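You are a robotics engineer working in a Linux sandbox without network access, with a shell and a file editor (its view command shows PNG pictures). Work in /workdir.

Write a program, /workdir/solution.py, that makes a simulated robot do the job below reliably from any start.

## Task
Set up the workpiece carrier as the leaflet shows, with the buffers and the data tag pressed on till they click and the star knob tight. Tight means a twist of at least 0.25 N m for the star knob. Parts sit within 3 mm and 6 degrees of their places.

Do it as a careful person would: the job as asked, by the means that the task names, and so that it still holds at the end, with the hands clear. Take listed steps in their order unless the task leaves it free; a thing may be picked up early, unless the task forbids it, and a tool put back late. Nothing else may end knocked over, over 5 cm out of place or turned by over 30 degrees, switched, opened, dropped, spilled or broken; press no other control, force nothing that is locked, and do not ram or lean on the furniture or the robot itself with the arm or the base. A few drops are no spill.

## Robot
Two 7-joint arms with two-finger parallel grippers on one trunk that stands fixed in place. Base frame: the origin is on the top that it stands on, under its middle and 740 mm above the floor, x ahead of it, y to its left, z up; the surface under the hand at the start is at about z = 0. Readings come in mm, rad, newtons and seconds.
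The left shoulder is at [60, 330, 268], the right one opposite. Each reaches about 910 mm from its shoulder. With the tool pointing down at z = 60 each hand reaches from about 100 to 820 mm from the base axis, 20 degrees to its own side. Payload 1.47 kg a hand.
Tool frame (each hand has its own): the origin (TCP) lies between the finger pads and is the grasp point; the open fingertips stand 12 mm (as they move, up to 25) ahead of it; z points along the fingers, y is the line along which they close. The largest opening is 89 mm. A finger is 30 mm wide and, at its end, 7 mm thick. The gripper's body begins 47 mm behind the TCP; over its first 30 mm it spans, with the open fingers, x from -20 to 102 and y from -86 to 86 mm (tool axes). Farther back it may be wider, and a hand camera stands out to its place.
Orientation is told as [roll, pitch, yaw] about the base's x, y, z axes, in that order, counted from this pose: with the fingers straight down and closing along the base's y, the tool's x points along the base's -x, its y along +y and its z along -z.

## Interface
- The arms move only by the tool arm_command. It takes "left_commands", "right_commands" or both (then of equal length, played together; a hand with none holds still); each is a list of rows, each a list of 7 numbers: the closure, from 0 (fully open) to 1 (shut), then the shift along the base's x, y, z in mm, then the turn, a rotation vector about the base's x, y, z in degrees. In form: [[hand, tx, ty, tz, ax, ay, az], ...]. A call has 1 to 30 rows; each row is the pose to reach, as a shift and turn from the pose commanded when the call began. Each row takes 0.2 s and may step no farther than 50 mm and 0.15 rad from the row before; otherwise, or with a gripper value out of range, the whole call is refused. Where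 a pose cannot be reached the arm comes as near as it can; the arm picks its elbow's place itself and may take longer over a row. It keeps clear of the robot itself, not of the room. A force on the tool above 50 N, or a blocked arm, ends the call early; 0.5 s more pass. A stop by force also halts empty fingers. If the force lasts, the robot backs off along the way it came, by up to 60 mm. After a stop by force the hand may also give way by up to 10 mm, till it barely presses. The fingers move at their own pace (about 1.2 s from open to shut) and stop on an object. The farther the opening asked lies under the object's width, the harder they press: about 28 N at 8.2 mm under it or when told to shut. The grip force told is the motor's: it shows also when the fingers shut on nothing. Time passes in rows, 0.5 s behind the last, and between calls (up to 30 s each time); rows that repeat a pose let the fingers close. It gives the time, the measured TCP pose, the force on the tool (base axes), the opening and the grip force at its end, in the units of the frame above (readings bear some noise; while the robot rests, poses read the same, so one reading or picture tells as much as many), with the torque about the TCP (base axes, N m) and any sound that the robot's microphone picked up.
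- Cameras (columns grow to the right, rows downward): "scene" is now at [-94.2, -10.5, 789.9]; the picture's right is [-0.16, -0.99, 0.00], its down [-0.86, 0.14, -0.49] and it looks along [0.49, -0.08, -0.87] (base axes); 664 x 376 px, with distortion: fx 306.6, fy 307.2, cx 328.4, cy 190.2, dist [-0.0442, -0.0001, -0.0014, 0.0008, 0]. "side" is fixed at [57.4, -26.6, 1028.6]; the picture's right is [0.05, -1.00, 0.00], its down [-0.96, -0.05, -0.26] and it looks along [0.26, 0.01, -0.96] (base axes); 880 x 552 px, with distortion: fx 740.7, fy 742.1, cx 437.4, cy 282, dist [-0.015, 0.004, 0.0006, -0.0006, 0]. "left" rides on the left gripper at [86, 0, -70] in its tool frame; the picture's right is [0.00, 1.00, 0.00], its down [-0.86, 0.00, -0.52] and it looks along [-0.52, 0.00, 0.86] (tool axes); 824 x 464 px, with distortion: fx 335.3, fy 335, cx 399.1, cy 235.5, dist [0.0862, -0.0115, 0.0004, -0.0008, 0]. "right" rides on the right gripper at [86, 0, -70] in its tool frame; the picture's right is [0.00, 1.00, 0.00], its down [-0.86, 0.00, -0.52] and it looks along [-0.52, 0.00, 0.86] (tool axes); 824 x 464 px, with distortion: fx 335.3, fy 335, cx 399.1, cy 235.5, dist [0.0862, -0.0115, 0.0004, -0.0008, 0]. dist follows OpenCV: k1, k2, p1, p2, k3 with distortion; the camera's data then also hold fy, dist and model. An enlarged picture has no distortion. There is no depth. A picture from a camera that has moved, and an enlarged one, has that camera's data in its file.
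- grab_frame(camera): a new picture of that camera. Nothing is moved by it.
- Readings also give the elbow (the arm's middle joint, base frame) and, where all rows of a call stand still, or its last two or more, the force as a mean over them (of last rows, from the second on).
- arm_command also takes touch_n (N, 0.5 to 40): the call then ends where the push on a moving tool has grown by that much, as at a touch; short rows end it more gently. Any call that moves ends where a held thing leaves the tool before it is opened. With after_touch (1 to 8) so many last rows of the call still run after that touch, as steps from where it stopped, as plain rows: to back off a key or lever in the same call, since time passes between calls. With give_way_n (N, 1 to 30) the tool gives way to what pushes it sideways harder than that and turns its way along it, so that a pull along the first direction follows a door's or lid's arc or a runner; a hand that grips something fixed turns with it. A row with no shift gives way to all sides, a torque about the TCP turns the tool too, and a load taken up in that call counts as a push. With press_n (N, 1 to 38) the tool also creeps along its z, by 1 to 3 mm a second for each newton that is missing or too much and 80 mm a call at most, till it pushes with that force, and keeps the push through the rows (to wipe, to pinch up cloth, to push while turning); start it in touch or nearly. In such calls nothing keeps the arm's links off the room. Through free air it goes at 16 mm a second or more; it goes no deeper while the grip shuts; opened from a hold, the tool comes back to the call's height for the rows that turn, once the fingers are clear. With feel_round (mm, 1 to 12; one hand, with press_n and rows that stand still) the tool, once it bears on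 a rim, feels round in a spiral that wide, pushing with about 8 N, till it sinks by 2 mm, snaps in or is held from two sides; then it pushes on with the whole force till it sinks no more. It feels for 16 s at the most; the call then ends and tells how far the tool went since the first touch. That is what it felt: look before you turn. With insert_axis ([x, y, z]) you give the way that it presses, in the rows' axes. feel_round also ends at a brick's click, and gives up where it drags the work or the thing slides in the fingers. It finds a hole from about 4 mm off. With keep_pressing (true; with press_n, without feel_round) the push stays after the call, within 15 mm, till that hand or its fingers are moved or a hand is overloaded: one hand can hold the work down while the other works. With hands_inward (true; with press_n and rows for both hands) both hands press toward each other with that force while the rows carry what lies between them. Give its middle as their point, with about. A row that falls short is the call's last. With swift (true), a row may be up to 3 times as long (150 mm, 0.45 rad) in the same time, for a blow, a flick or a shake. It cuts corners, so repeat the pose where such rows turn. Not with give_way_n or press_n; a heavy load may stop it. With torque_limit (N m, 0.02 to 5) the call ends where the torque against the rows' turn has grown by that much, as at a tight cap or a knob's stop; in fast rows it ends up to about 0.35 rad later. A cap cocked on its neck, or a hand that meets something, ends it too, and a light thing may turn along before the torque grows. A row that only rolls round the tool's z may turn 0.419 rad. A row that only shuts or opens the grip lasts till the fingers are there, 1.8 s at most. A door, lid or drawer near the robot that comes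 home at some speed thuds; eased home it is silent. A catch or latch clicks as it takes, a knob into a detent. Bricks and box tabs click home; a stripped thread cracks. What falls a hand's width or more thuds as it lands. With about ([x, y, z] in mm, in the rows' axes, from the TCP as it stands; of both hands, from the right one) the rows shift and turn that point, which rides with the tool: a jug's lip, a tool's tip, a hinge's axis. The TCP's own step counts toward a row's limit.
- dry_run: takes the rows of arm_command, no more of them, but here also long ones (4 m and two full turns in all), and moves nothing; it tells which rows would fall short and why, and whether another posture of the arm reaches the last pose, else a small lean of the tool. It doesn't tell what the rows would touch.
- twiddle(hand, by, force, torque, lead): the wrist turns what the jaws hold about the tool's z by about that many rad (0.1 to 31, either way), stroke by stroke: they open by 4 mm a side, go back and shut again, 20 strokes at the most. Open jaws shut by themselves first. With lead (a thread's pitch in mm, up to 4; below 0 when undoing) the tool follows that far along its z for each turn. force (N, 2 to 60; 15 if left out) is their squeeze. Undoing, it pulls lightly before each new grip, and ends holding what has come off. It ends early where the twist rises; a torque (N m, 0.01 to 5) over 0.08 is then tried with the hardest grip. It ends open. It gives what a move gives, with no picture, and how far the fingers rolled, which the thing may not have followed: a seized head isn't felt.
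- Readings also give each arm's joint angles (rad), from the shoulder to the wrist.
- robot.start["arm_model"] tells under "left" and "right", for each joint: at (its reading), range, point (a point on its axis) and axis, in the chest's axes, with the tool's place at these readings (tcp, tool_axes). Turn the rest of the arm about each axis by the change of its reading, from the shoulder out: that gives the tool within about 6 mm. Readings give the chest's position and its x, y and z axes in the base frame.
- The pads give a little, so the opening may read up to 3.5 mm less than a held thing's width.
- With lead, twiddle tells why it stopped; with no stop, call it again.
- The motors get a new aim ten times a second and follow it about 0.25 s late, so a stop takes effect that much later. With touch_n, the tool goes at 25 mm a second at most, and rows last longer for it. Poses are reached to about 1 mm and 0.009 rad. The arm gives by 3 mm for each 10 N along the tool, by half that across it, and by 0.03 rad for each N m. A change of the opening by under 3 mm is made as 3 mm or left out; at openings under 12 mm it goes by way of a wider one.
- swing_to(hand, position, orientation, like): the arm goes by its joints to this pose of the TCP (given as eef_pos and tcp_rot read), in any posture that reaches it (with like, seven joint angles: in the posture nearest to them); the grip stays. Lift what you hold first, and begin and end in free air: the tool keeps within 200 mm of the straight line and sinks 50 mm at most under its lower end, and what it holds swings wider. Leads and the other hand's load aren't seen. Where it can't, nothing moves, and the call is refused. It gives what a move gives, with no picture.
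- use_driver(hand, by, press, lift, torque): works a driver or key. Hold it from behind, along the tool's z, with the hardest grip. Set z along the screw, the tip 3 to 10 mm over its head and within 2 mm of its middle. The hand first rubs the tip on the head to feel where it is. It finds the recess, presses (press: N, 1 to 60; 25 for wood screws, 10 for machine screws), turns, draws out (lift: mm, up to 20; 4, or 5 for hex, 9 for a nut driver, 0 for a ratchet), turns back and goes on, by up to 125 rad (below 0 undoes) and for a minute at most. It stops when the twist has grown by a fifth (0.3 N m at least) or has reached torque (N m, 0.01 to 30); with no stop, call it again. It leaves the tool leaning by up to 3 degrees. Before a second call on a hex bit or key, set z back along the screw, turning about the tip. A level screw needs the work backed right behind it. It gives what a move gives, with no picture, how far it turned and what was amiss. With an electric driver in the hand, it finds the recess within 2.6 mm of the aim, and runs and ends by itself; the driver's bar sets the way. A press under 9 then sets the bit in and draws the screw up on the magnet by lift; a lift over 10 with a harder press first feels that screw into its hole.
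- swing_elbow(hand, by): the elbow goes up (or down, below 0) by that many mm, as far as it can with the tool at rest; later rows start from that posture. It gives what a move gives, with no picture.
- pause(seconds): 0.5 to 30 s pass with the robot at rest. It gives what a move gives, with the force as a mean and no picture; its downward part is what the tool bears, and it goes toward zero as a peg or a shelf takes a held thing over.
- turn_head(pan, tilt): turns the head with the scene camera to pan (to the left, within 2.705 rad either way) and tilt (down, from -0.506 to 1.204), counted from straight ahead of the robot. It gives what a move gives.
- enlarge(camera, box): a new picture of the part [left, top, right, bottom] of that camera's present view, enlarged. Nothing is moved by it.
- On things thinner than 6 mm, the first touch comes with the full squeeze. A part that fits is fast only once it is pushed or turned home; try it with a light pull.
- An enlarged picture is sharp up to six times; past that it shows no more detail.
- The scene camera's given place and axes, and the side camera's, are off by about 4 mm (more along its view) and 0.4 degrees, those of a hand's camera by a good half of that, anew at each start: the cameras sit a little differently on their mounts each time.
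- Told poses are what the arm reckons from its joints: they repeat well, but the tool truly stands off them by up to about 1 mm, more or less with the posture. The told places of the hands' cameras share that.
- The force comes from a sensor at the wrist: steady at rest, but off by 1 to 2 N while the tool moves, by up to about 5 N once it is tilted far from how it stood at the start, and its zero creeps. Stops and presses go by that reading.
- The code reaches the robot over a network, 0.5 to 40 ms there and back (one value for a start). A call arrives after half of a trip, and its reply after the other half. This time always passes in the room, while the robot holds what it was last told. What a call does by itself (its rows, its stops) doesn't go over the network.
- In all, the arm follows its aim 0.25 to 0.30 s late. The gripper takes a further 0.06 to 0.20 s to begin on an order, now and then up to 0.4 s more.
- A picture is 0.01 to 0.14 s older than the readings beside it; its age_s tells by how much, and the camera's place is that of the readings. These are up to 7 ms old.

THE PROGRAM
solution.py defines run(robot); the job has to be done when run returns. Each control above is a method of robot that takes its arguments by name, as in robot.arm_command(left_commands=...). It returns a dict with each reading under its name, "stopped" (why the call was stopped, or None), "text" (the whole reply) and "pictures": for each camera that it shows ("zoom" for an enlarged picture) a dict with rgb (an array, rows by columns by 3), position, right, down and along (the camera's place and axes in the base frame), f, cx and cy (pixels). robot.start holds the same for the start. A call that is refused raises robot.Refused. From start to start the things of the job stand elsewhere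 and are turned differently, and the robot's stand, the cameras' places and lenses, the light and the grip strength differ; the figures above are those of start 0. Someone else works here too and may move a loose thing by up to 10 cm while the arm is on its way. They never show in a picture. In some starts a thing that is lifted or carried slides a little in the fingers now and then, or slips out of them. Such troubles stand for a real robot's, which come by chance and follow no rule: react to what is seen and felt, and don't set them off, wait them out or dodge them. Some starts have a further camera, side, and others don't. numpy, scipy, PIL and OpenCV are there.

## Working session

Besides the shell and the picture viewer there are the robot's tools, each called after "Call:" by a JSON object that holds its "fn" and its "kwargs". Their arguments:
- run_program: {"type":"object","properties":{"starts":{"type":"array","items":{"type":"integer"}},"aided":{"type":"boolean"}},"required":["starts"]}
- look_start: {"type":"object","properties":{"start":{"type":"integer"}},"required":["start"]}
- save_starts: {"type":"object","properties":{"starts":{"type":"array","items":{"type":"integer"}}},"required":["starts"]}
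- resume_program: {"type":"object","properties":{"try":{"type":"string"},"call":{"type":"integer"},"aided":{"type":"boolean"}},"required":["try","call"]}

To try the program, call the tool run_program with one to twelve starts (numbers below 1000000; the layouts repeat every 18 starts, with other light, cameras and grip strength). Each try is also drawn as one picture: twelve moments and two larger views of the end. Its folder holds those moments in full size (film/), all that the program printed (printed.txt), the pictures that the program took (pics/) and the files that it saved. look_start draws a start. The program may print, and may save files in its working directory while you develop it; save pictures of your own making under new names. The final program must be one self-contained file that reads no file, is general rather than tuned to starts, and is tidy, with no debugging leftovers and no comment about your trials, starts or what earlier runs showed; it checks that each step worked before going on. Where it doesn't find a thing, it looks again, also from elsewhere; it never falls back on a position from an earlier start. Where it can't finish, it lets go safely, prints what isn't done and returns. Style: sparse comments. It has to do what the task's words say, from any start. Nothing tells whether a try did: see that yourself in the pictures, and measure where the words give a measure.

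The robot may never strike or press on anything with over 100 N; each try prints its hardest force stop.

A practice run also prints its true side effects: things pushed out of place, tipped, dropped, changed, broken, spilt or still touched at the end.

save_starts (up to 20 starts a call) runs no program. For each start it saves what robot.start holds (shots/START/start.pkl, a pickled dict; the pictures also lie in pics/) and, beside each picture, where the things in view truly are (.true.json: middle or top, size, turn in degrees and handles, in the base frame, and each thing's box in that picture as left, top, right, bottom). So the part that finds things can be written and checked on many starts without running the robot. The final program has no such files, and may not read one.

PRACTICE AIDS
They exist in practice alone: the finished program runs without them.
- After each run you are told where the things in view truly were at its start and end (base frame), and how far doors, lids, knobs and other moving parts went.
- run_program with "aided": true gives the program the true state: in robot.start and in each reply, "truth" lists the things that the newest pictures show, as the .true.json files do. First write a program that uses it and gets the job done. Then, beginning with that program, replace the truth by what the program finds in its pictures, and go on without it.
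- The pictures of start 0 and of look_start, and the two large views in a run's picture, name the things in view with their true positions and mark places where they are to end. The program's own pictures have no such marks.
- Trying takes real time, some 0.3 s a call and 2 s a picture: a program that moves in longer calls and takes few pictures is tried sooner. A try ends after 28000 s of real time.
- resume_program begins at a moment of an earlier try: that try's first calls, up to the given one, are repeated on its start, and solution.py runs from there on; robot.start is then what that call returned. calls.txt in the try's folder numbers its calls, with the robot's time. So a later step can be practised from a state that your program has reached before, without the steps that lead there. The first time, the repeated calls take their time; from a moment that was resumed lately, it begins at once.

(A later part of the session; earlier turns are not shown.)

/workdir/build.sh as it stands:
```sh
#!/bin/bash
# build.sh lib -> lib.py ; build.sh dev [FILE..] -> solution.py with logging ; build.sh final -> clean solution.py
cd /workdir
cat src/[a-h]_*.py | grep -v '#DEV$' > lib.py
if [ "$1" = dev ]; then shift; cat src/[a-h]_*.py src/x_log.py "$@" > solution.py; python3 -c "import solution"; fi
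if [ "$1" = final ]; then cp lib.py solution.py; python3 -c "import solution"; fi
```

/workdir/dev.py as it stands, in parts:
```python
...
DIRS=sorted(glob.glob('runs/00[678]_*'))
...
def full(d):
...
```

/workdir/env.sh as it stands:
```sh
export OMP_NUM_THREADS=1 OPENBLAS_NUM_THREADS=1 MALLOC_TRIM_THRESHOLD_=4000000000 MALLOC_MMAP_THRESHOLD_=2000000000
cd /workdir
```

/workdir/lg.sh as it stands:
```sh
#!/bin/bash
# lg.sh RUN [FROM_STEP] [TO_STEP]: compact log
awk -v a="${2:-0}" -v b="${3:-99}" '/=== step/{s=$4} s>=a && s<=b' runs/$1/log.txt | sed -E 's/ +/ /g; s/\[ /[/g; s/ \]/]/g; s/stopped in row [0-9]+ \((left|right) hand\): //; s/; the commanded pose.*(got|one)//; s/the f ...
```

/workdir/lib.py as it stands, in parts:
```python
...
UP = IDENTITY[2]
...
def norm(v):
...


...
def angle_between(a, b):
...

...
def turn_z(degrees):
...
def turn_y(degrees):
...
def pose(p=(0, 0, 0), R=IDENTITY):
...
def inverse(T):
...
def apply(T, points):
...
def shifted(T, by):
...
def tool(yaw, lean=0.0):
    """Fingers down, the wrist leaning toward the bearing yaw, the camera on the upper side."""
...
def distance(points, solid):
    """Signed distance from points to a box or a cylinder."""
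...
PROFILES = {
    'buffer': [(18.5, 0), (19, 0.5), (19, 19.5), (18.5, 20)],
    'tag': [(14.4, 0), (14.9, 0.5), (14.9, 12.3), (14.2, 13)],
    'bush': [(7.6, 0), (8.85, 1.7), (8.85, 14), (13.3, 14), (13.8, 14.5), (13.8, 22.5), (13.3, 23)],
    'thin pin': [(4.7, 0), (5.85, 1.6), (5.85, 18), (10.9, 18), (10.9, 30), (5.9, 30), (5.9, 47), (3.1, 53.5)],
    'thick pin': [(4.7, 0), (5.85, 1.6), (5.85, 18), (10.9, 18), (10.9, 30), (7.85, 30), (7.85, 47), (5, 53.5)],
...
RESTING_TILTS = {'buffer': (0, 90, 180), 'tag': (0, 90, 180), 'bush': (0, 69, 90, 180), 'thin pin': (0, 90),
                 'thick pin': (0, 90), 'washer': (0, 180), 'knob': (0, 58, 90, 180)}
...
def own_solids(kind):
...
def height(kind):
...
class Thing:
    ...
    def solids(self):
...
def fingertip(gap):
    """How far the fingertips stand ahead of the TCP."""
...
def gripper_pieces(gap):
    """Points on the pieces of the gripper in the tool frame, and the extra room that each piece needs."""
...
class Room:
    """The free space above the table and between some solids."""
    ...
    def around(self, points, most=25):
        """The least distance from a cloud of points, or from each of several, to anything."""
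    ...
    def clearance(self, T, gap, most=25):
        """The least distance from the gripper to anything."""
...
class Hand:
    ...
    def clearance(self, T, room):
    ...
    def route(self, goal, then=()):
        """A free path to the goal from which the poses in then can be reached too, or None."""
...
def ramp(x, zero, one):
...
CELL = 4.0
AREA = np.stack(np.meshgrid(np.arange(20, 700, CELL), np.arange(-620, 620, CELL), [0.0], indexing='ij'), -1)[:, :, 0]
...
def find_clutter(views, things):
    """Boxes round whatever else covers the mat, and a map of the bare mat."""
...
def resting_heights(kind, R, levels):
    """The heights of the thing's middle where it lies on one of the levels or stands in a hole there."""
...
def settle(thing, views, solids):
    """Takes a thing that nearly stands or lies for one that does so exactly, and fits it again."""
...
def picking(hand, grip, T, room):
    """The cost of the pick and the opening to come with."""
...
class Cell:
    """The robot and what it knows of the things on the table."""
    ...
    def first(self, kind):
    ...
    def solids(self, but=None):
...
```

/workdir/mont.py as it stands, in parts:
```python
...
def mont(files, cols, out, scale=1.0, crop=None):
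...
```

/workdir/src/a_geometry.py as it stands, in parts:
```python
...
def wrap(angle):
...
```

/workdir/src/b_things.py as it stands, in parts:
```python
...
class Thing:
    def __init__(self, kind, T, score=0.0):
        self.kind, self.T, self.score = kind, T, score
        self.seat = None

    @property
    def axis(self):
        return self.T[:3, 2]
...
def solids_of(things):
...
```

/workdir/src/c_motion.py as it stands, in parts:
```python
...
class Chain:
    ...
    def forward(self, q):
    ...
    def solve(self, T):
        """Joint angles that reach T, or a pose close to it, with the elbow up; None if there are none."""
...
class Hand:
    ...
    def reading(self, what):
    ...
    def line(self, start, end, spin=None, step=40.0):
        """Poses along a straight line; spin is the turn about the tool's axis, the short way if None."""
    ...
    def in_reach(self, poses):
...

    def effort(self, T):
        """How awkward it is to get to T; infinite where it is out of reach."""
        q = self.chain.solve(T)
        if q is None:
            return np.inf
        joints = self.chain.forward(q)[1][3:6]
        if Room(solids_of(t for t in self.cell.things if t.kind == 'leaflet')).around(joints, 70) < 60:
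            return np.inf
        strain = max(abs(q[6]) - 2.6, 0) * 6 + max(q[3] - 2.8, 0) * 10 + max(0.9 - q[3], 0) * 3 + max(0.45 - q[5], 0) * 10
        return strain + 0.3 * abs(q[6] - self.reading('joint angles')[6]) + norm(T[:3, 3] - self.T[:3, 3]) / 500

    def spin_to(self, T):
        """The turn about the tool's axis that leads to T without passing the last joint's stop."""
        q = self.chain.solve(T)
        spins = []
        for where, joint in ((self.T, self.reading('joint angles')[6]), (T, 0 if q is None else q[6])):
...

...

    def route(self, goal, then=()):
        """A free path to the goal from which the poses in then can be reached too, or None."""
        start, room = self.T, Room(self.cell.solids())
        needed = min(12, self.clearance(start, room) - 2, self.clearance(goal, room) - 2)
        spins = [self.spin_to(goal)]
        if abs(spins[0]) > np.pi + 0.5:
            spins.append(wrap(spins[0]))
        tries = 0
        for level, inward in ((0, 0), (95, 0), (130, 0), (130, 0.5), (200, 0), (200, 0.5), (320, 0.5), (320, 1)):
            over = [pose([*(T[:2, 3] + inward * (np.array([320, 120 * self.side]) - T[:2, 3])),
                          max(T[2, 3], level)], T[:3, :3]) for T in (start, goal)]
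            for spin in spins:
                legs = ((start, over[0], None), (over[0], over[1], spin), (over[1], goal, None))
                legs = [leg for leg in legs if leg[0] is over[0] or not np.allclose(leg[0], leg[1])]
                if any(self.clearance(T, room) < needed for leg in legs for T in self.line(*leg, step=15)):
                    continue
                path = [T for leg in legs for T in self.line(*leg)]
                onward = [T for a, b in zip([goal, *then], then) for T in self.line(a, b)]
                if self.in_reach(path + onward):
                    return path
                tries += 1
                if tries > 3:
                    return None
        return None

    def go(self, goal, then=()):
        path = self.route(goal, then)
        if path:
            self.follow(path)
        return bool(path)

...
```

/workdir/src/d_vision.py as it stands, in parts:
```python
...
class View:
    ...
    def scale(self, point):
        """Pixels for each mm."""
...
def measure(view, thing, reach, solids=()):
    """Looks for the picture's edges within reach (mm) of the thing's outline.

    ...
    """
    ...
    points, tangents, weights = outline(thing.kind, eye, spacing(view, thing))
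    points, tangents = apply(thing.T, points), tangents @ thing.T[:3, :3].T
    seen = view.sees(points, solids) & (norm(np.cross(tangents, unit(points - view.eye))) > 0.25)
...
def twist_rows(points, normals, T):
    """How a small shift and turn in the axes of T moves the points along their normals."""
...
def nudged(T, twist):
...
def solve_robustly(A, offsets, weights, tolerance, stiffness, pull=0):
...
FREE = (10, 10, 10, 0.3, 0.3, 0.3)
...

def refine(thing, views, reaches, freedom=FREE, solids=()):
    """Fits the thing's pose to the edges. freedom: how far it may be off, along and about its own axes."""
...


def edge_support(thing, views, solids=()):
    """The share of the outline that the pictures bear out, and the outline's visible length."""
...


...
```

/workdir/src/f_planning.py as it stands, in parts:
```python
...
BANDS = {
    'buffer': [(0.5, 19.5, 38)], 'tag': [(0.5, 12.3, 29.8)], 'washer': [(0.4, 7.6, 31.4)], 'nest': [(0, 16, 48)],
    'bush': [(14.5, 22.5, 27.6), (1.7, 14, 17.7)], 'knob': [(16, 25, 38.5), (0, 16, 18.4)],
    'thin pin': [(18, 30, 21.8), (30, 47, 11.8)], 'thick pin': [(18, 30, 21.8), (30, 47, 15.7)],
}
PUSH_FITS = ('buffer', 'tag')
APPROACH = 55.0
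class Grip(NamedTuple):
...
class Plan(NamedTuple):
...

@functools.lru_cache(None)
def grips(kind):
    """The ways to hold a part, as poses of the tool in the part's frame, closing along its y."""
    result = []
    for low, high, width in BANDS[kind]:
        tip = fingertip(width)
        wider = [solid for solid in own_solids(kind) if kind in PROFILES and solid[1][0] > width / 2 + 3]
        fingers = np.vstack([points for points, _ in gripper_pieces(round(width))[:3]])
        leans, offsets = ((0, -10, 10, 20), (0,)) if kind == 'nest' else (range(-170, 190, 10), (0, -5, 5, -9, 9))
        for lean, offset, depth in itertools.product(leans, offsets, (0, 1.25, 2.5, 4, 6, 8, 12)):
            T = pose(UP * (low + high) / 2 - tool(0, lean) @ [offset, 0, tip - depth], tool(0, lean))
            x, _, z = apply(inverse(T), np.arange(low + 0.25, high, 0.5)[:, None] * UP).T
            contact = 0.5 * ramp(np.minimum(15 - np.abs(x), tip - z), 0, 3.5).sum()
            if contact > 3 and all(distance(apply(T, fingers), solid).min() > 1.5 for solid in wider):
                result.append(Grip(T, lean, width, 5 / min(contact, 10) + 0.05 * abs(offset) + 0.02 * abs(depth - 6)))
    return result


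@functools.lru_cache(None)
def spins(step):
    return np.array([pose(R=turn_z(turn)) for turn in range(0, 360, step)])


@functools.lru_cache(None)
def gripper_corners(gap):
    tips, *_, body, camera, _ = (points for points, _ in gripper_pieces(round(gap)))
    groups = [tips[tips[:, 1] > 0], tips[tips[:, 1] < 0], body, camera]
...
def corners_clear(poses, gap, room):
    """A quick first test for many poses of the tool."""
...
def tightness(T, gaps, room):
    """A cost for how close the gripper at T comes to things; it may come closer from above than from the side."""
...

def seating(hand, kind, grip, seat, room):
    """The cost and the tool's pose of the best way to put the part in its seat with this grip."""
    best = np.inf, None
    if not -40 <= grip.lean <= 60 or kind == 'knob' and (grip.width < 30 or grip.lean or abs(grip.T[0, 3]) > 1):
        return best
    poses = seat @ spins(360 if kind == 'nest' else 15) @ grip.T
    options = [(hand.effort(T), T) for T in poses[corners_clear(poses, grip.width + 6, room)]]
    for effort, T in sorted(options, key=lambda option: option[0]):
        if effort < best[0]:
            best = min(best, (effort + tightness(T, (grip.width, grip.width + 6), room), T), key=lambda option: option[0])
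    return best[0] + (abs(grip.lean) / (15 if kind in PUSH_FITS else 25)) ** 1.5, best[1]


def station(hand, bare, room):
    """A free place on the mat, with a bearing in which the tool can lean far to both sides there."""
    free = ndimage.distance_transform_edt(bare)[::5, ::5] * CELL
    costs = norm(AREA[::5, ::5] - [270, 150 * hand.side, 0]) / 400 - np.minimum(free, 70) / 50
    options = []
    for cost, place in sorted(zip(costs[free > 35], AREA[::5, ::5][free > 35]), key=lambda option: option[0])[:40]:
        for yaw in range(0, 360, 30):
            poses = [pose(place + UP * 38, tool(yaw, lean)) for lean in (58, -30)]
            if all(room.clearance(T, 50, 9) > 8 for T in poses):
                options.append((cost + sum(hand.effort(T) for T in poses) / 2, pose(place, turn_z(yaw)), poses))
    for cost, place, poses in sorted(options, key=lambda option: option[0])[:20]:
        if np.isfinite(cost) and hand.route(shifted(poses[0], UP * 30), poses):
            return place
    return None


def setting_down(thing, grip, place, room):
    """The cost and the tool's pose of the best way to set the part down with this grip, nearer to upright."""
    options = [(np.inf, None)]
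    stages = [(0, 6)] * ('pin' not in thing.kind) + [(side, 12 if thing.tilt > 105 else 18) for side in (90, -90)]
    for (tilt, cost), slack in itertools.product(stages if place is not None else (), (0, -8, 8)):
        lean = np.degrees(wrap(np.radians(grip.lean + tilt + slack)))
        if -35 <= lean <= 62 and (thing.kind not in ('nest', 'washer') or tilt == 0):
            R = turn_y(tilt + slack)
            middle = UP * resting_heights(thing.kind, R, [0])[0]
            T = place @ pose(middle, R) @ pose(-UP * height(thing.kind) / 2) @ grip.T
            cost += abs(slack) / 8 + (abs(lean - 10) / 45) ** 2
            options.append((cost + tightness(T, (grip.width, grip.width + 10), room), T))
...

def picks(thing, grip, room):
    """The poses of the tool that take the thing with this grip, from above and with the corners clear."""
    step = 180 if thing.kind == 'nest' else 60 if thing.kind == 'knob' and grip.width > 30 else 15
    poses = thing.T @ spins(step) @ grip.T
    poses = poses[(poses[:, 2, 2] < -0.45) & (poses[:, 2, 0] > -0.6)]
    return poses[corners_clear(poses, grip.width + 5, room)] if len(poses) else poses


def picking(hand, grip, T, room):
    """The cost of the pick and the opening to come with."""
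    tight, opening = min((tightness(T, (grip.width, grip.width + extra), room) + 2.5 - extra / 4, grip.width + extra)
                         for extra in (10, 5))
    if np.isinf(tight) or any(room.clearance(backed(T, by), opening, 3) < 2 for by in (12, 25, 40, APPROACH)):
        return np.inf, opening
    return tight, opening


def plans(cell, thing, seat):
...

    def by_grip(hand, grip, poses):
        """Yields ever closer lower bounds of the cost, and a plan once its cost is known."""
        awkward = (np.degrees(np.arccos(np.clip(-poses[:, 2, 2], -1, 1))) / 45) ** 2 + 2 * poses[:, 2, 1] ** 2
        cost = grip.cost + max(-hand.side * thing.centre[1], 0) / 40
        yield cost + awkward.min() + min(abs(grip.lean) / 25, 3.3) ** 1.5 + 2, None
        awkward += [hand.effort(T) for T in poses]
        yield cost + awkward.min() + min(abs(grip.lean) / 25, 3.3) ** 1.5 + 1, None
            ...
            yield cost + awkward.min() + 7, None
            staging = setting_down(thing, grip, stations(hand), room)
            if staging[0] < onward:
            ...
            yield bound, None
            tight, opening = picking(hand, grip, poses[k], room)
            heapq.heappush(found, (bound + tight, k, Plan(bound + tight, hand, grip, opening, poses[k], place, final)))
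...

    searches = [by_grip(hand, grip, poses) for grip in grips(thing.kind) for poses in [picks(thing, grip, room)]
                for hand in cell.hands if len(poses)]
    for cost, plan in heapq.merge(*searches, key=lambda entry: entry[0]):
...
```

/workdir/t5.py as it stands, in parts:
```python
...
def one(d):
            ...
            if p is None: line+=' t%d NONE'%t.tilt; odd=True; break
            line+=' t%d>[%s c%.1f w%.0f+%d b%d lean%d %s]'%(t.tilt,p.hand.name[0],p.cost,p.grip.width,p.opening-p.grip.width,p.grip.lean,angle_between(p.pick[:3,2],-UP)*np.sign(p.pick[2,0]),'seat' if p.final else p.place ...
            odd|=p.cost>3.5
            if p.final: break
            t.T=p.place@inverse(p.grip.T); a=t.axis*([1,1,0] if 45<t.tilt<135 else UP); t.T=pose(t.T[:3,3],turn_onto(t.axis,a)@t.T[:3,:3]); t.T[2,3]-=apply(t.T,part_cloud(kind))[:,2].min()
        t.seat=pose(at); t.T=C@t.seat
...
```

```bash
cd /workdir && . env.sh && for r in 20 23 25 35; do ./lg.sh 010_start$r | grep -E "inspect|pregrasp" | awk '/inspect/{printf "%s ", $3; next} {printf "%s/%s; ", $3,$4}'; echo; done
python3 - <<'E'
def sub(p,a,b,n=1):
    s=open(p).read(); assert a in s,(p,a); open(p,'w').write(s.replace(a,b) if n==0 else s.replace(a,b,n))
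def between(p,a,b,new):
    s=open(p).read(); i=s.index(a); j=s.index(b,i) if b else len(s); open(p,'w').write(s[:i]+new+s[j:])
p='src/f_planning.py'
sub(p,"""    'thin pin': [(18, 30, 21.8), (30, 47, 11.8)], 'thick pin': [(18, 30, 21.8), (30, 47, 15.7)],
}
""","""    'thin pin': [(18, 30, 21.8), (30, 47, 11.8), (1.6, 18, 11.7)],
    'thick pin': [(18, 30, 21.8), (30, 47, 15.7), (1.6, 18, 11.7)],
}
# Up to which tilt a part that is let go falls on its foot, and between which tilts on its side.
TOPPLES = {'buffer': (30, 78, 102), 'tag': (35, 82, 98), 'washer': (50, 0, 0), 'nest': (12, 0, 0), 'bush': (10, 55, 108),
           'knob': (10, 45, 108), 'thin pin': (-1, 75, 105), 'thick pin': (-1, 75, 105)}
""")
between(p,"@functools.lru_cache(None)\ndef grips(","@functools.lru_cache(None)\ndef spins",'''@functools.lru_cache(None)
def grips(kind):
    """The ways to hold a part, as poses of the tool in the part's frame."""
    result = []
    for low, high, width in BANDS[kind]:
        tip = fingertip(width)
        wider = [solid for solid in own_solids(kind) if kind in PROFILES and solid[1][0] > width / 2 + 3]
        fingers = np.vstack([points for points, _ in gripper_pieces(round(width))[:3]])
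        choices = (((0, 180), range(-30, 40, 10), (0,)) if kind == 'nest'
                   else ((0,), range(-170, 190, 10), (0, -5, 5, -9, 9)))
        for yaw, lean, offset, depth in itertools.product(*choices, (0, 1.25, 2.5, 4, 6, 8, 12)):
            T = pose(UP * (low + high) / 2 - tool(yaw, lean) @ [offset, 0, tip - depth], tool(yaw, lean))
            x, _, z = apply(inverse(T), np.arange(low + 0.25, high, 0.5)[:, None] * UP).T
            contact = 0.5 * ramp(np.minimum(15 - np.abs(x), tip - z), 0, 3.5).sum()
            if contact > 3 and all(distance(apply(T, fingers), solid).min() > 1.5 for solid in wider):
                result.append(Grip(T, lean, width, 5 / min(contact, 10) + 0.05 * abs(offset) + 0.02 * abs(depth - 6)))
    if kind in PROFILES:
        # End to end, which only serves to fetch a lying part out of a tight spot.
        for yaw, offset, depth in itertools.product((90, -90), (0, -6, 6, -10, 10), (4, 7)):
            R = turn_y(90) @ tool(yaw)
            T = pose(UP * height(kind) / 2 - R @ [offset, 0, fingertip(height(kind)) - depth], R)
            result.append(Grip(T, 90, height(kind), 2 + 0.1 * abs(offset) + 4 / depth))
    return result


''')
between(p,"def seating(","def picks(",'''def seating(hand, kind, grip, seat, room):
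    """The cost and the tool's pose of the best way to put the part in its seat with this grip."""
    best = np.inf, None
    if not -40 <= grip.lean <= 60 or kind == 'knob' and (grip.width < 30 or grip.lean or abs(grip.T[0, 3]) > 1):
        return best
    poses = seat @ spins(360 if kind == 'nest' else 15) @ grip.T
    options = [(hand.effort(T), T) for T in poses[corners_clear(poses, grip.width + 6, room)]]
    for effort, T in sorted(options, key=lambda option: option[0]):
        if effort < best[0]:
            pressed = shifted(T, -UP * 2.5 * (kind in PUSH_FITS))
            best = min(best, (effort + tightness(pressed, (grip.width, grip.width + 6), room), T), key=lambda option: option[0])
    return best[0] + (abs(grip.lean) / (15 if kind in PUSH_FITS else 25)) ** 1.5, best[1]


def station(hand, bare, room):
    """A free place on the mat, with a bearing in which the tool can lean far to both sides there."""
    raised = Room([(shifted(T, UP * 20), half, is_round) for T, half, is_round in room.solids])
    free = ndimage.distance_transform_edt(bare)[::6, ::6] * CELL
    costs = norm(AREA[::6, ::6] - [300, 200 * hand.side, 0]) / 400 - np.minimum(free, 80) / 30
    options = []
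    for cost, place in sorted(zip(costs[free > 35], AREA[::6, ::6][free > 35]), key=lambda option: option[0])[:120]:
        for yaw in range(0, 360, 30) if cost < min([option[0] for option in options], default=np.inf) else ():
            poses = [pose(place + UP * 38, tool(yaw, lean)) for lean in (60, -25)]
            if all(raised.clearance(T, 50, 7) > 6 for T in poses):
                options.append((cost + sum(hand.effort(shifted(T, -UP * 15)) for T in poses) / 2, pose(place, turn_z(yaw)), poses))
    for cost, place, poses in sorted(options, key=lambda option: option[0])[:20]:
        if np.isfinite(cost) and hand.route(shifted(poses[0], UP * 30), poses):
            return place
    return None


def stages_left(kind, tilt):
    """How many more times a part that is let go at this tilt has to be handled; None if it might fall either way."""
    upright, low, high = TOPPLES[kind]
    return 1 if tilt <= upright else 2 if low <= tilt <= high else 3 if tilt > 165 else None


def setting_down(hand, thing, grip, place, room):
    """The cost and the tool's pose of the best way to set the part down with this grip, nearer to upright."""
    options = [(np.inf, None)]
    for lean in range(-25, 61, 5) if place is not None else ():
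        R = tool(0, lean) @ grip.T[:3, :3].T
        tilt = angle_between(R[:, 2], UP)
        stages = stages_left(thing.kind, tilt)
        if stages is None:
            continue
        if stages == 2 and ('pin' in thing.kind or abs(R[1, 2]) > 0.5):
            R = turn_z(-np.degrees(np.arctan2(R[1, 2], R[0, 2]))) @ R
        T = place @ pose(UP * resting_heights(thing.kind, R, [0])[0], R) @ pose(-UP * height(thing.kind) / 2) @ grip.T
        drop = max(1.2 - apply(T, gripper_corners(grip.width))[:16, 2].min(), 0)
        askew = min(abs(tilt - resting) for resting in RESTING_TILTS.get(thing.kind, (0,)))
        if drop < 6:
            options.append((6 * stages + drop / 2 + askew / 12 + ((lean - 10) / 35) ** 2, shifted(T, UP * drop)))
    best = options[0]
    for cost, T in sorted(options[1:], key=lambda option: option[0]):
        if cost < best[0]:
            cost += tightness(T, (grip.width, grip.width + 10), room) + hand.effort(T)
            best = min(best, (cost, T), key=lambda option: option[0])
    return best


''')
sub(p,"step = 180 if thing.kind == 'nest'","step = 360 if thing.kind == 'nest'")
sub(p,"setting_down(thing, grip, stations(hand), room)","setting_down(hand, thing, grip, stations(hand), room)")
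sub(p,"for extra in (10, 5))","for extra in (10, 5))")
sub('t5.py',"a=t.axis*([1,1,0] if 45<t.tilt<135 else UP)","a=t.axis*([1,1,0] if stages_left(kind,t.tilt)==2 else UP); line+='(t%d)'%t.tilt")
sub('t5.py',"odd|=p.cost>3.5","odd|=p.cost>6")
sub('t5.py',"'seat' if p.final else p.place[:2,3].round())","'seat' if p.final else '%d,%d az%d ln%d'%(*p.place[:2,3],np.degrees(np.arctan2(p.place[1,0],p.place[0,0]))+180,angle_between(p.place[:3,2],-UP)*np.sign(p.place[2,0])))")
E
./build.sh lib; time python3 t5.py
```

```text
buffer 0.94/237; buffer 0.94/237; buffer 0.91/237; buffer 0.9/237; tag 0.94/284; tag 0.95/284; bush 0.83/182; bush 0.84/183; thin 0.77/145; thick 0.78/201; nest 0.87/366; washer 0.66/150; knob 0.91/142; 
buffer 0.94/237; buffer 0.94/237; buffer 0.94/237; buffer 0.91/237; tag 0.94/284; bush 0.89/164; bush 0.85/183; thin 0.68/166; thick 0.77/201; nest 0.9/381; washer 0.68/150; knob 0.91/153; 
buffer 0.94/237; buffer 0.94/237; buffer 0.9/237; buffer 0.89/237; tag 0.94/284; bush 0.86/164; bush 0.87/164; thin 0.7/199; thick 0.86/211; nest 0.9/378; washer 0.75/150; knob 0.91/142; 
buffer 0.94/237; buffer 0.93/237; buffer 0.88/237; buffer 0.81/237; tag 0.95/284; bush 0.88/164; bush 0.81/174; thin 0.58/164; thick 0.84/163; nest 0.91/374; nest 
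18
   thick pin 11s t89>[l c19.0 w12+10 b-90 lean-14 90,-140 az360 ln0](t89) t89>[r c8.4 w16+5 b-40 lean51 seat]
19
   bush 22s t69>[r c16.3 w28+10 b-90 lean-22 122,148 az360 ln0](t89) t89>[l c14.6 w28+10 b-30 lean59 139,-79 az89 ln-25](t5) t0>[r c2.9 w28+10 b-10 lean-9 seat]
11
   tag 14s t89>[r c22.6 w30+9 b90 lean0 133,172 az360 ln60](t30) t0>[l c6.6 w30+9 b-20 lean-20 seat]
   bush 5s t67>[r c10.6 w28+10 b30 lean-38 133,172 az360 ln30](t0) t0>[l c6.0 w28+10 b-20 lean-19 seat]
   thick pin 2s t89>[r c9.1 w16+10 b-40 lean51 seat]
   knob 27s t179>[r c18.8 w18+10 b150 lean-30 145,172 az360 ln60](t90) t89>[r c16.2 w38+10 b60 lean-29 131,172 az360 ln60](t0) t0>[r c6.3 w38+10 b0 lean0 seat]
20
21
   bush 8s t69>[r c11.5 w28+10 b40 lean-29 428,-470 az270 ln35](t5) t0>[r c2.3 w28+10 b0 lean0 seat]
   thick pin 9s t89 NONE
   washer 1s t0>[r c10.3 w31+10 b0 lean0 seat]
   knob 4s t0>[l c10.9 w38+10 b-30 lean-29 147,148 az180 ln-25](t5) t0>[r c5.7 w38+10 b0 lean0 seat]
23
   washer 11s t0>[r c11.3 w31+10 b0 lean0 seat]
   knob 1s t0>[r c7.7 w38+10 b0 lean0 seat]
24
   bush 34s t179>[r c18.7 w18+10 b160 lean-19 93,160 az150 ln60](t100) t89>[l c14.3 w28+10 b-30 lean61 139,-61 az89 ln-25](t5) t0>[r c3.1 w28+10 b0 lean0 seat]
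   thin pin 3s t89>[r c10.4 w12+10 b-30 lean60 seat]
25
22
   bush 51s t121>[r c18.2 w28+10 b120 lean-7 423,-435 az240 ln20](t99) t89>[r c14.7 w28+10 b90 lean0 431,-421 az240 ln0](t89) t89>[r c14.7 w28+10 b90 lean0 431,-421 az240 ln0](t89) t89>[r c14.7 w28+10 b90 lean0 431,-421 az240 ln0](t89) t89>[r c14.7 w28+10 b90 lean0 431,-421 az240 ln0](t89)
   bush 45s t179>[r c19.4 w18+10 b150 lean-29 414,-452 az240 ln45](t105) t89>[r c14.7 w28+10 b90 lean0 431,-421 az240 ln0](t89) t89>[r c14.7 w28+10 b90 lean0 431,-421 az240 ln0](t89) t89>[r c14.7 w28+10 b90 lean0 431,-421 az240 ln0](t89) t89>[r c14.7 w28+10 b90 lean0 431,-421 az240 ln0](t89)
   thin pin 6s t90>[r c15.2 w12+10 b90 lean-15 440,-405 az60 ln0](t89) t89>[r c7.3 w12+10 b-30 lean59 seat]
   thick pin 1s t89>[r c11.2 w16+5 b-40 lean51 seat]
27
   thin pin 46s t89>[r c18.6 w12+10 b-110 lean-20 435,-553 az59 ln-20](t89) t89>[r c15.1 w22+10 b90 lean0 450,-526 az239 ln0](t89) t89>[r c15.1 w22+10 b90 lean0 450,-526 az239 ln0](t89) t89>[r c15.1 w22+10 b90 lean0 450,-526 az239 ln0](t89) t89>[r c15.1 w22+10 b90 lean0 450,-526 az239 ln0](t89)
   thick pin 1s t89>[r c7.7 w16+10 b-30 lean60 seat]
26
   bush 20s t179>[r c19.1 w18+10 b160 lean-20 415,-497 az240 ln55](t105) t89>[r c12.3 w28+10 b60 lean-29 419,-490 az240 ln55](t5) t0>[r c2.7 w28+10 b0 lean0 seat]
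   thick pin 6s t89>[l c11.3 w16+10 b-30 lean60 seat]
   knob 37s t179>[l c17.5 w18+10 b150 lean-30 191,-116 az360 ln50](t100) t89>[r c14.5 w38+10 b60 lean-29 420,-488 az240 ln55](t5) t0>[r c1.9 w38+10 b0 lean0 seat]
30
   thick pin 19s t89>[r c14.7 w22+10 b80 lean-10 428,-428 az90 ln-10](t89) t89>[r c7.1 w16+10 b-30 lean59 seat]
   knob 1s t0>[r c7.5 w38+10 b0 lean0 seat]
28
   bush 34s t68>[r c16.6 w28+10 b-70 lean-10 428,-405 az270 ln0](t70) t90>[r c12.3 w28+10 b60 lean-30 428,-420 az270 ln55](t5) t0>[r c2.3 w28+10 b0 lean0 seat]
   knob 12s t56>[l c12.5 w38+10 b-30 lean28 131,148 az180 ln-25](t5) t0>[r c5.7 w38+10 b0 lean0 seat]
31
   thin pin 17s t89>[r c16.1 w22+10 b-90 lean-14 403,-17 az270 ln0](t89) t89>[r c7.5 w12+10 b-30 lean59 seat]
   thick pin 8s t89>[r c18.3 w22+10 b-110 lean-20 403,-4 az270 ln-20](t89) t89>[r c6.4 w16+10 b-40 lean49 seat]
33
   tag 5s t89>[l c12.4 w30+9 b70 lean-24 452,66 az89 ln40](t30) t0>[l c1.9 w30+9 b0 lean0 seat]
   bush 11s t89>[r c11.3 w28+10 b60 lean-30 132,148 az360 ln60](t0) t0>[l c4.8 w28+10 b-20 lean-19 seat]
   thin pin 4s t89>[r c9.6 w12+10 b-30 lean61 seat]
32
   bush 32s t179>[r c19.6 w18+10 b150 lean-29 428,-383 az270 ln45](t105) t89>[r c12.2 w28+10 b60 lean-29 428,-372 az270 ln55](t5) t0>[r c2.4 w28+10 b0 lean0 seat]
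   bush 17s t179>[r c19.0 w18+10 b160 lean-19 452,-308 az270 ln55](t105) t89>[r c13.3 w28+10 b60 lean-33 452,-305 az270 ln55](t5) t0>[r c2.2 w28+10 b0 lean0 seat]
   thick pin 1s t89>[r c8.8 w16+5 b-40 lean51 seat]
   knob 3s t63>[l c13.0 w38+10 b-20 lean44 462,412 az180 ln-20](t0) t0>[l c1.6 w38+10 b0 lean0 seat]
35
34
   bush 27s t179>[r c19.3 w18+10 b160 lean-20 416,-406 az59 ln55](t105) t89>[r c12.4 w28+10 b60 lean-29 412,-413 az59 ln55](t5) t0>[r c2.3 w28+10 b0 lean0 seat]
   thin pin 1s t89>[r c7.1 w12+10 b-30 lean61 seat]
   washer 1s t0>[r c9.6 w31+10 b0 lean0 seat]
   knob 1s t0>[r c6.7 w38+10 b0 lean0 seat]
real	6m12.868s
user	12m15.240s
sys	0m3.302s
```

```bash
cd /workdir && . env.sh && cat > t10.py <<'E'
from t5 import *
def mk(key):
    d=[d for d in DIRS if d[-2:]==key][0]
    hands,views,flats,parts=full(d); cell=Cell(R()); cell.things=flats+parts; cell.reply=dict(cell.reply)
    for h in cell.hands:
        cell.reply[h.name+'_eef_pos']=[300,200*h.side,200]; cell.reply[h.name+'_tcp_rot']=[0,0,np.pi]; cell.reply[h.name+'_joint angles']=[0]*7
    cell.clutter,cell.bare=find_clutter(views[:4],flats); return cell
if __name__=='__main__':
  ims=[]
  for key in ('24','19','11','21'):
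    cell=mk(key); ims.append(cv2.cvtColor(np.uint8(cell.bare[::-1,::-1]*255),cv2.COLOR_GRAY2BGR))
  mont(ims,2,'v/a.png',2)
  t=cell.first('thick pin'); settle(t,[],[]); room=Room(cell.solids(but=t))
  for g in grips('thick pin'):
    P=picks(t,g,room)
    for T in P:
        pk=picking(None,g,T,room)
        if g.width>50: print(g.width,g.lean,g.T[:3,3],T[:3,2],T[:3,0],pk,[round(h.effort(T),1) for h in cell.hands], [round(room.around(apply(T,p))-m,1) for p,m in gripper_pieces(round(g.width+5))])
E
python3 t10.py | cut -c1-250 | sed 's/np.float64//g' | head -30
```

```text
53.5 90 [ 18.34 -10.    26.75] [-0.25  0.07 -0.97] [-0.93  0.25  0.26] (inf, 58.5) [(1.7), inf] [(-2.2), (1.1), (13.8), (13.8), (0.1), (-2.0), (-9.5)]
53.5 90 [ 18.34 -10.    26.75] [-0.25  0.07 -0.97] [ 0.93 -0.25 -0.26] (inf, 58.5) [(1.4), inf] [(-2.2), (1.1), (13.8), (13.8), (0.1), (13.9), (-9.5)]
```

View /workdir/v/a.png

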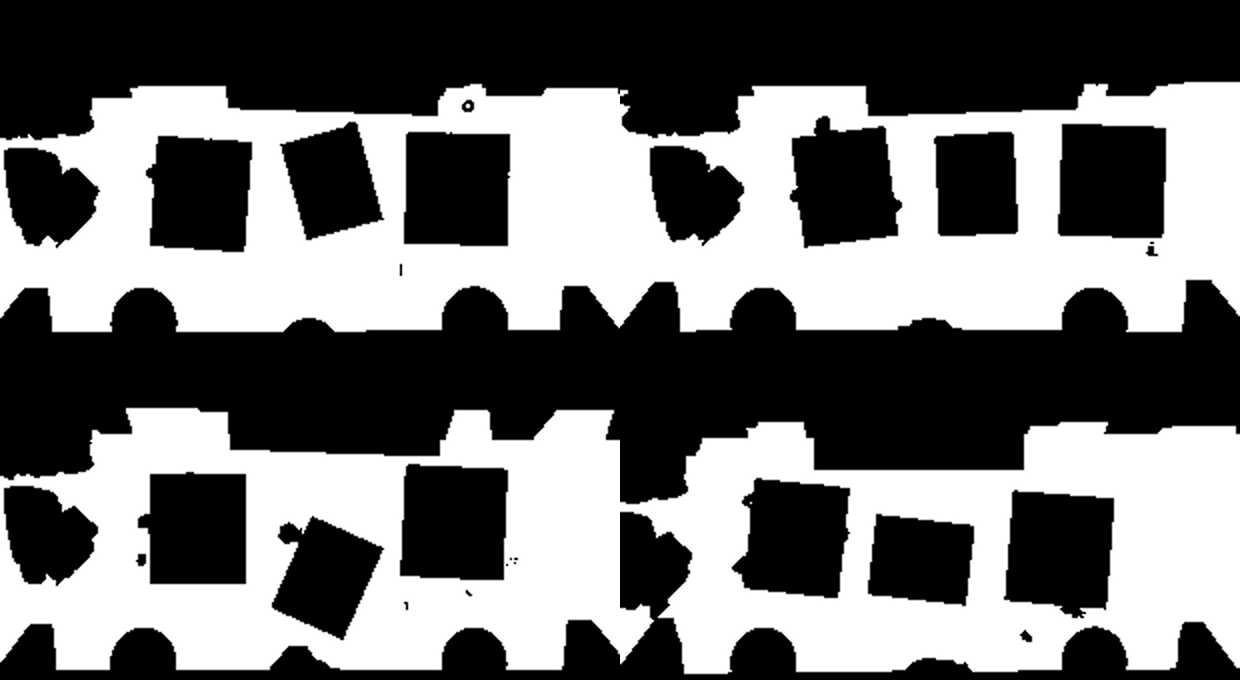

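```bash
cd /workdir && . env.sh && cat > ed.py <<'E'
def sub(p,a,b,n=1):
    p='src/'+p if not p.startswith('t') else p
    s=open(p).read(); assert a in s,(p,a); open(p,'w').write(s.replace(a,b) if n==0 else s.replace(a,b,n))
def between(p,a,b,new):
    p='src/'+p; s=open(p).read(); i=s.index(a); j=s.index(b,i) if b else len(s); open(p,'w').write(s[:i]+new+s[j:])
A,B,C,D,E,F,G,H='a_geometry.py b_things.py c_motion.py d_vision.py e_finding.py f_planning.py g_cell.py h_job.py'.split()
E
python3 - <<'EOF'
from ed import *
between(C,"    def effort(self, T):","    def spin_to",'''    def strain(self, T):
        """How awkward the arm's posture at T is; infinite where T is out of reach."""
        q = self.chain.solve(T)
        if q is None:
            return np.inf
        leaflet = self.cell.first('leaflet')
        if leaflet and Room(leaflet.solids()).around(self.chain.forward(q)[1][3:6], 70) < 60:
            return np.inf
        return max(abs(q[6]) - 2.6, 0) * 6 + max(q[3] - 2.8, 0) * 10 + max(0.9 - q[3], 0) * 3 + max(0.45 - q[5], 0) * 10

    def effort(self, T):
        strain = self.strain(T)
        if np.isinf(strain):
            return strain
        roll = abs(self.chain.solve(T)[6] - self.reading('joint angles')[6])
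        return strain + 0.2 * roll + norm(T[:3, 3] - self.T[:3, 3]) / 500

''')
between(C,"    def route(self, goal, then=()):","    def go(self",'''    def route(self, goal, then=()):
        """A free path to the goal from which the poses in then can be reached too, or None."""
        start, room = self.T, Room(self.cell.solids())
        ends = [min(12, self.clearance(T, room) - 2) for T in (start, goal)]
        spins = [self.spin_to(goal)]
        if abs(spins[0]) > np.pi + 0.5:
            spins.append(wrap(spins[0]))
        near = norm(goal[:2, 3] - start[:2, 3]) < 70
        tries = 0
        for level, inward in ((0, 0), (105, 0), (135, 0), (135, 0.5), (200, 0), (200, 0.5), (320, 0.5), (320, 1))[not near:]:
            over = [pose([*(T[:2, 3] + inward * (np.array([320, 120 * self.side]) - T[:2, 3])),
                          max(T[2, 3], level)], T[:3, :3]) for T in (start, goal)]
            for spin in spins:
                legs = [(over[0], over[1], spin, 12 if level else min(ends))]
                legs = [(start, over[0], None, ends[0])] * (not np.allclose(start, over[0])) + legs
                legs += [(over[1], goal, None, ends[1])] * (not np.allclose(goal, over[1]))
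                if any(self.clearance(T, room) < min(needed, *[end + norm(T[:3, 3] - at[:3, 3]) / 4 for end, at in zip(ends, (start, goal))])
                       for *leg, needed in legs for T in self.line(*leg, step=15)):
                    continue
                path = [T for *leg, _ in legs for T in self.line(*leg)]
                onward = [T for a, b in zip([goal, *then], then) for T in self.line(a, b)]
                if self.in_reach(path + onward):
                    return path
                tries += 1
                if tries > 3:
                    return None
        return None

''')
between(F,"def station(","def stages_left",'''def station(hand, bare, room):
    """A free place on the mat, with a bearing in which the tool can lean far to both sides there."""
    raised = Room([(shifted(T, UP * 20), half, is_round) for T, half, is_round in room.solids])
    free, places = ndimage.distance_transform_edt(bare)[::6, ::6] * CELL, AREA[::6, ::6]
    costs = norm(places - [340, 300 * hand.side, 0]) / 250 + ramp(places[..., 0], 220, 100) * 2 - np.minimum(free, 80) / 30
    options = []
    for cost, place in sorted(zip(costs[free > 35], places[free > 35]), key=lambda option: option[0])[:150]:
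        if len(options) > 8 and cost > sorted(option[0] for option in options)[8]:
            break
        for yaw in range(0, 360, 30):
            poses = [pose(place + UP * 38, tool(yaw, lean)) for lean in (60, -28)]
            if all(raised.clearance(T, 50, 7) > 6 for T in poses):
                options.append((cost + sum(hand.strain(shifted(T, -UP * 15)) for T in poses), pose(place, turn_z(yaw)), poses))
    for cost, place, poses in sorted(options, key=lambda option: option[0])[:20]:
        if np.isfinite(cost) and hand.route(shifted(poses[0], UP * 30), poses):
            return place
    return None


''')
sub(F,"""        if stages is None:
            continue
""","""        if stages is None or thing.set_down and 1 < stages >= (stages_left(thing.kind, thing.tilt) or 3):
            continue
""")
sub(B,"        self.seat = None\n","        self.seat = None\n        self.set_down = False\n        self.squeeze = 1.0\n")
between(F,"def picks(","def picking(",'''def picks(thing, grip, room):
    """Poses of the tool that take the thing with this grip, from above and with the corners clear, and their costs."""
    step = 360 if thing.kind == 'nest' else 60 if thing.kind == 'knob' and grip.width > 30 else 15
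    poses = thing.T @ spins(step) @ grip.T
    poses = poses[(poses[:, 2, 2] < -0.45) & (poses[:, 2, 0] > -0.6)]
    costs = (np.degrees(np.arccos(np.clip(-poses[:, 2, 2], -1, 1))) / 45) ** 2 + 2 * poses[:, 2, 1] ** 2
    if thing.tilt > 45:
        # A lying part rolls aside, so one finger may come down close along it.
        poses = np.vstack([poses @ pose([0, shift, 0]) for shift in (0, -3, 3)])
        costs = np.r_[costs, costs + 3, costs + 3]
    clear = corners_clear(poses, grip.width + 5, room) if len(poses) else []
    return poses[clear], costs[clear]


''')
sub(F,"def picking(hand, grip, T, room)","def picking(grip, T, room)")
sub(F,"picking(hand, grip, poses[k], room)","picking(grip, poses[k], room)")
sub(F,"def by_grip(hand, grip, poses):","def by_grip(hand, grip, poses, awkward):")
sub(F,"        awkward = (np.degrees(np.arccos(np.clip(-poses[:, 2, 2], -1, 1))) / 45) ** 2 + 2 * poses[:, 2, 1] ** 2\n","")
sub(F,"awkward += [hand.effort(T) for T in poses]","awkward = awkward + [hand.effort(T) for T in poses]")
sub(F,"""[by_grip(hand, grip, poses) for grip in grips(thing.kind) for poses in [picks(thing, grip, room)]
                for hand in cell.hands if len(poses)]""","""[by_grip(hand, grip, *options) for grip in grips(thing.kind) for options in [picks(thing, grip, room)]
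                for hand in cell.hands if len(options[0])]""")
sub(F,"(0, -6, 6, -10, 10), (4, 7)","(0, -6, 6, -11, 11), (4, 7)")
sub('t5.py',"line+='(t%d)'%t.tilt","line+='(t%d)'%t.tilt; t.set_down=True")
sub('t5.py',"odd|=p.cost>6","odd|=p.cost>12 or not p.final")
sub(D,"    points, tangents = apply(thing.T, points), tangents","    points, tangents = apply(thing.T, points * [1, thing.squeeze, 1]), tangents")
between(D,"def refine(","def edge_support",'''def refine(thing, views, reaches, freedom=FREE, solids=(), riders=()):
    """Fits the thing's pose to the edges, its own and those of the riders that have their seats on it.

    freedom tells how far it may be off, along and about its own axes.
    """
    middle = pose(UP * height(thing.kind) / 2 * (thing.kind in PROFILES))
    stiffness, moved = 1 / np.array(freedom) ** 2, np.zeros(6)
    for reach in reaches:
        rows, group = [], [thing] + [Thing(rider.kind, thing.T @ rider.seat) for rider in riders]
        for view, member in itertools.product(views, group):
            found = measure(view, member, reach, [*solids, *solids_of(other for other in group if other is not member)])
            if found:
                points, normals, offsets, weights, strengths = found
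                tolerance = max(0.3 * reach, 0.6 / view.scale(thing.centre))
                rows.append(np.c_[twist_rows(points, normals, thing.T @ middle) / tolerance,
                                  offsets / tolerance, weights * strengths * (1 if member is thing else 0.4)])
        if not rows:
            break
        rows = np.vstack(rows)
        twist = solve_robustly(rows[:, :6], rows[:, 6], rows[:, 7], 1, stiffness, -moved)
        thing.T = nudged(thing.T @ middle, twist) @ inverse(middle)
        moved += twist
    return thing


''')
EOF
./build.sh lib; (nohup python3 t5.py > /tmp/t5.out 2>&1 &)
```

```text
(no output)
```

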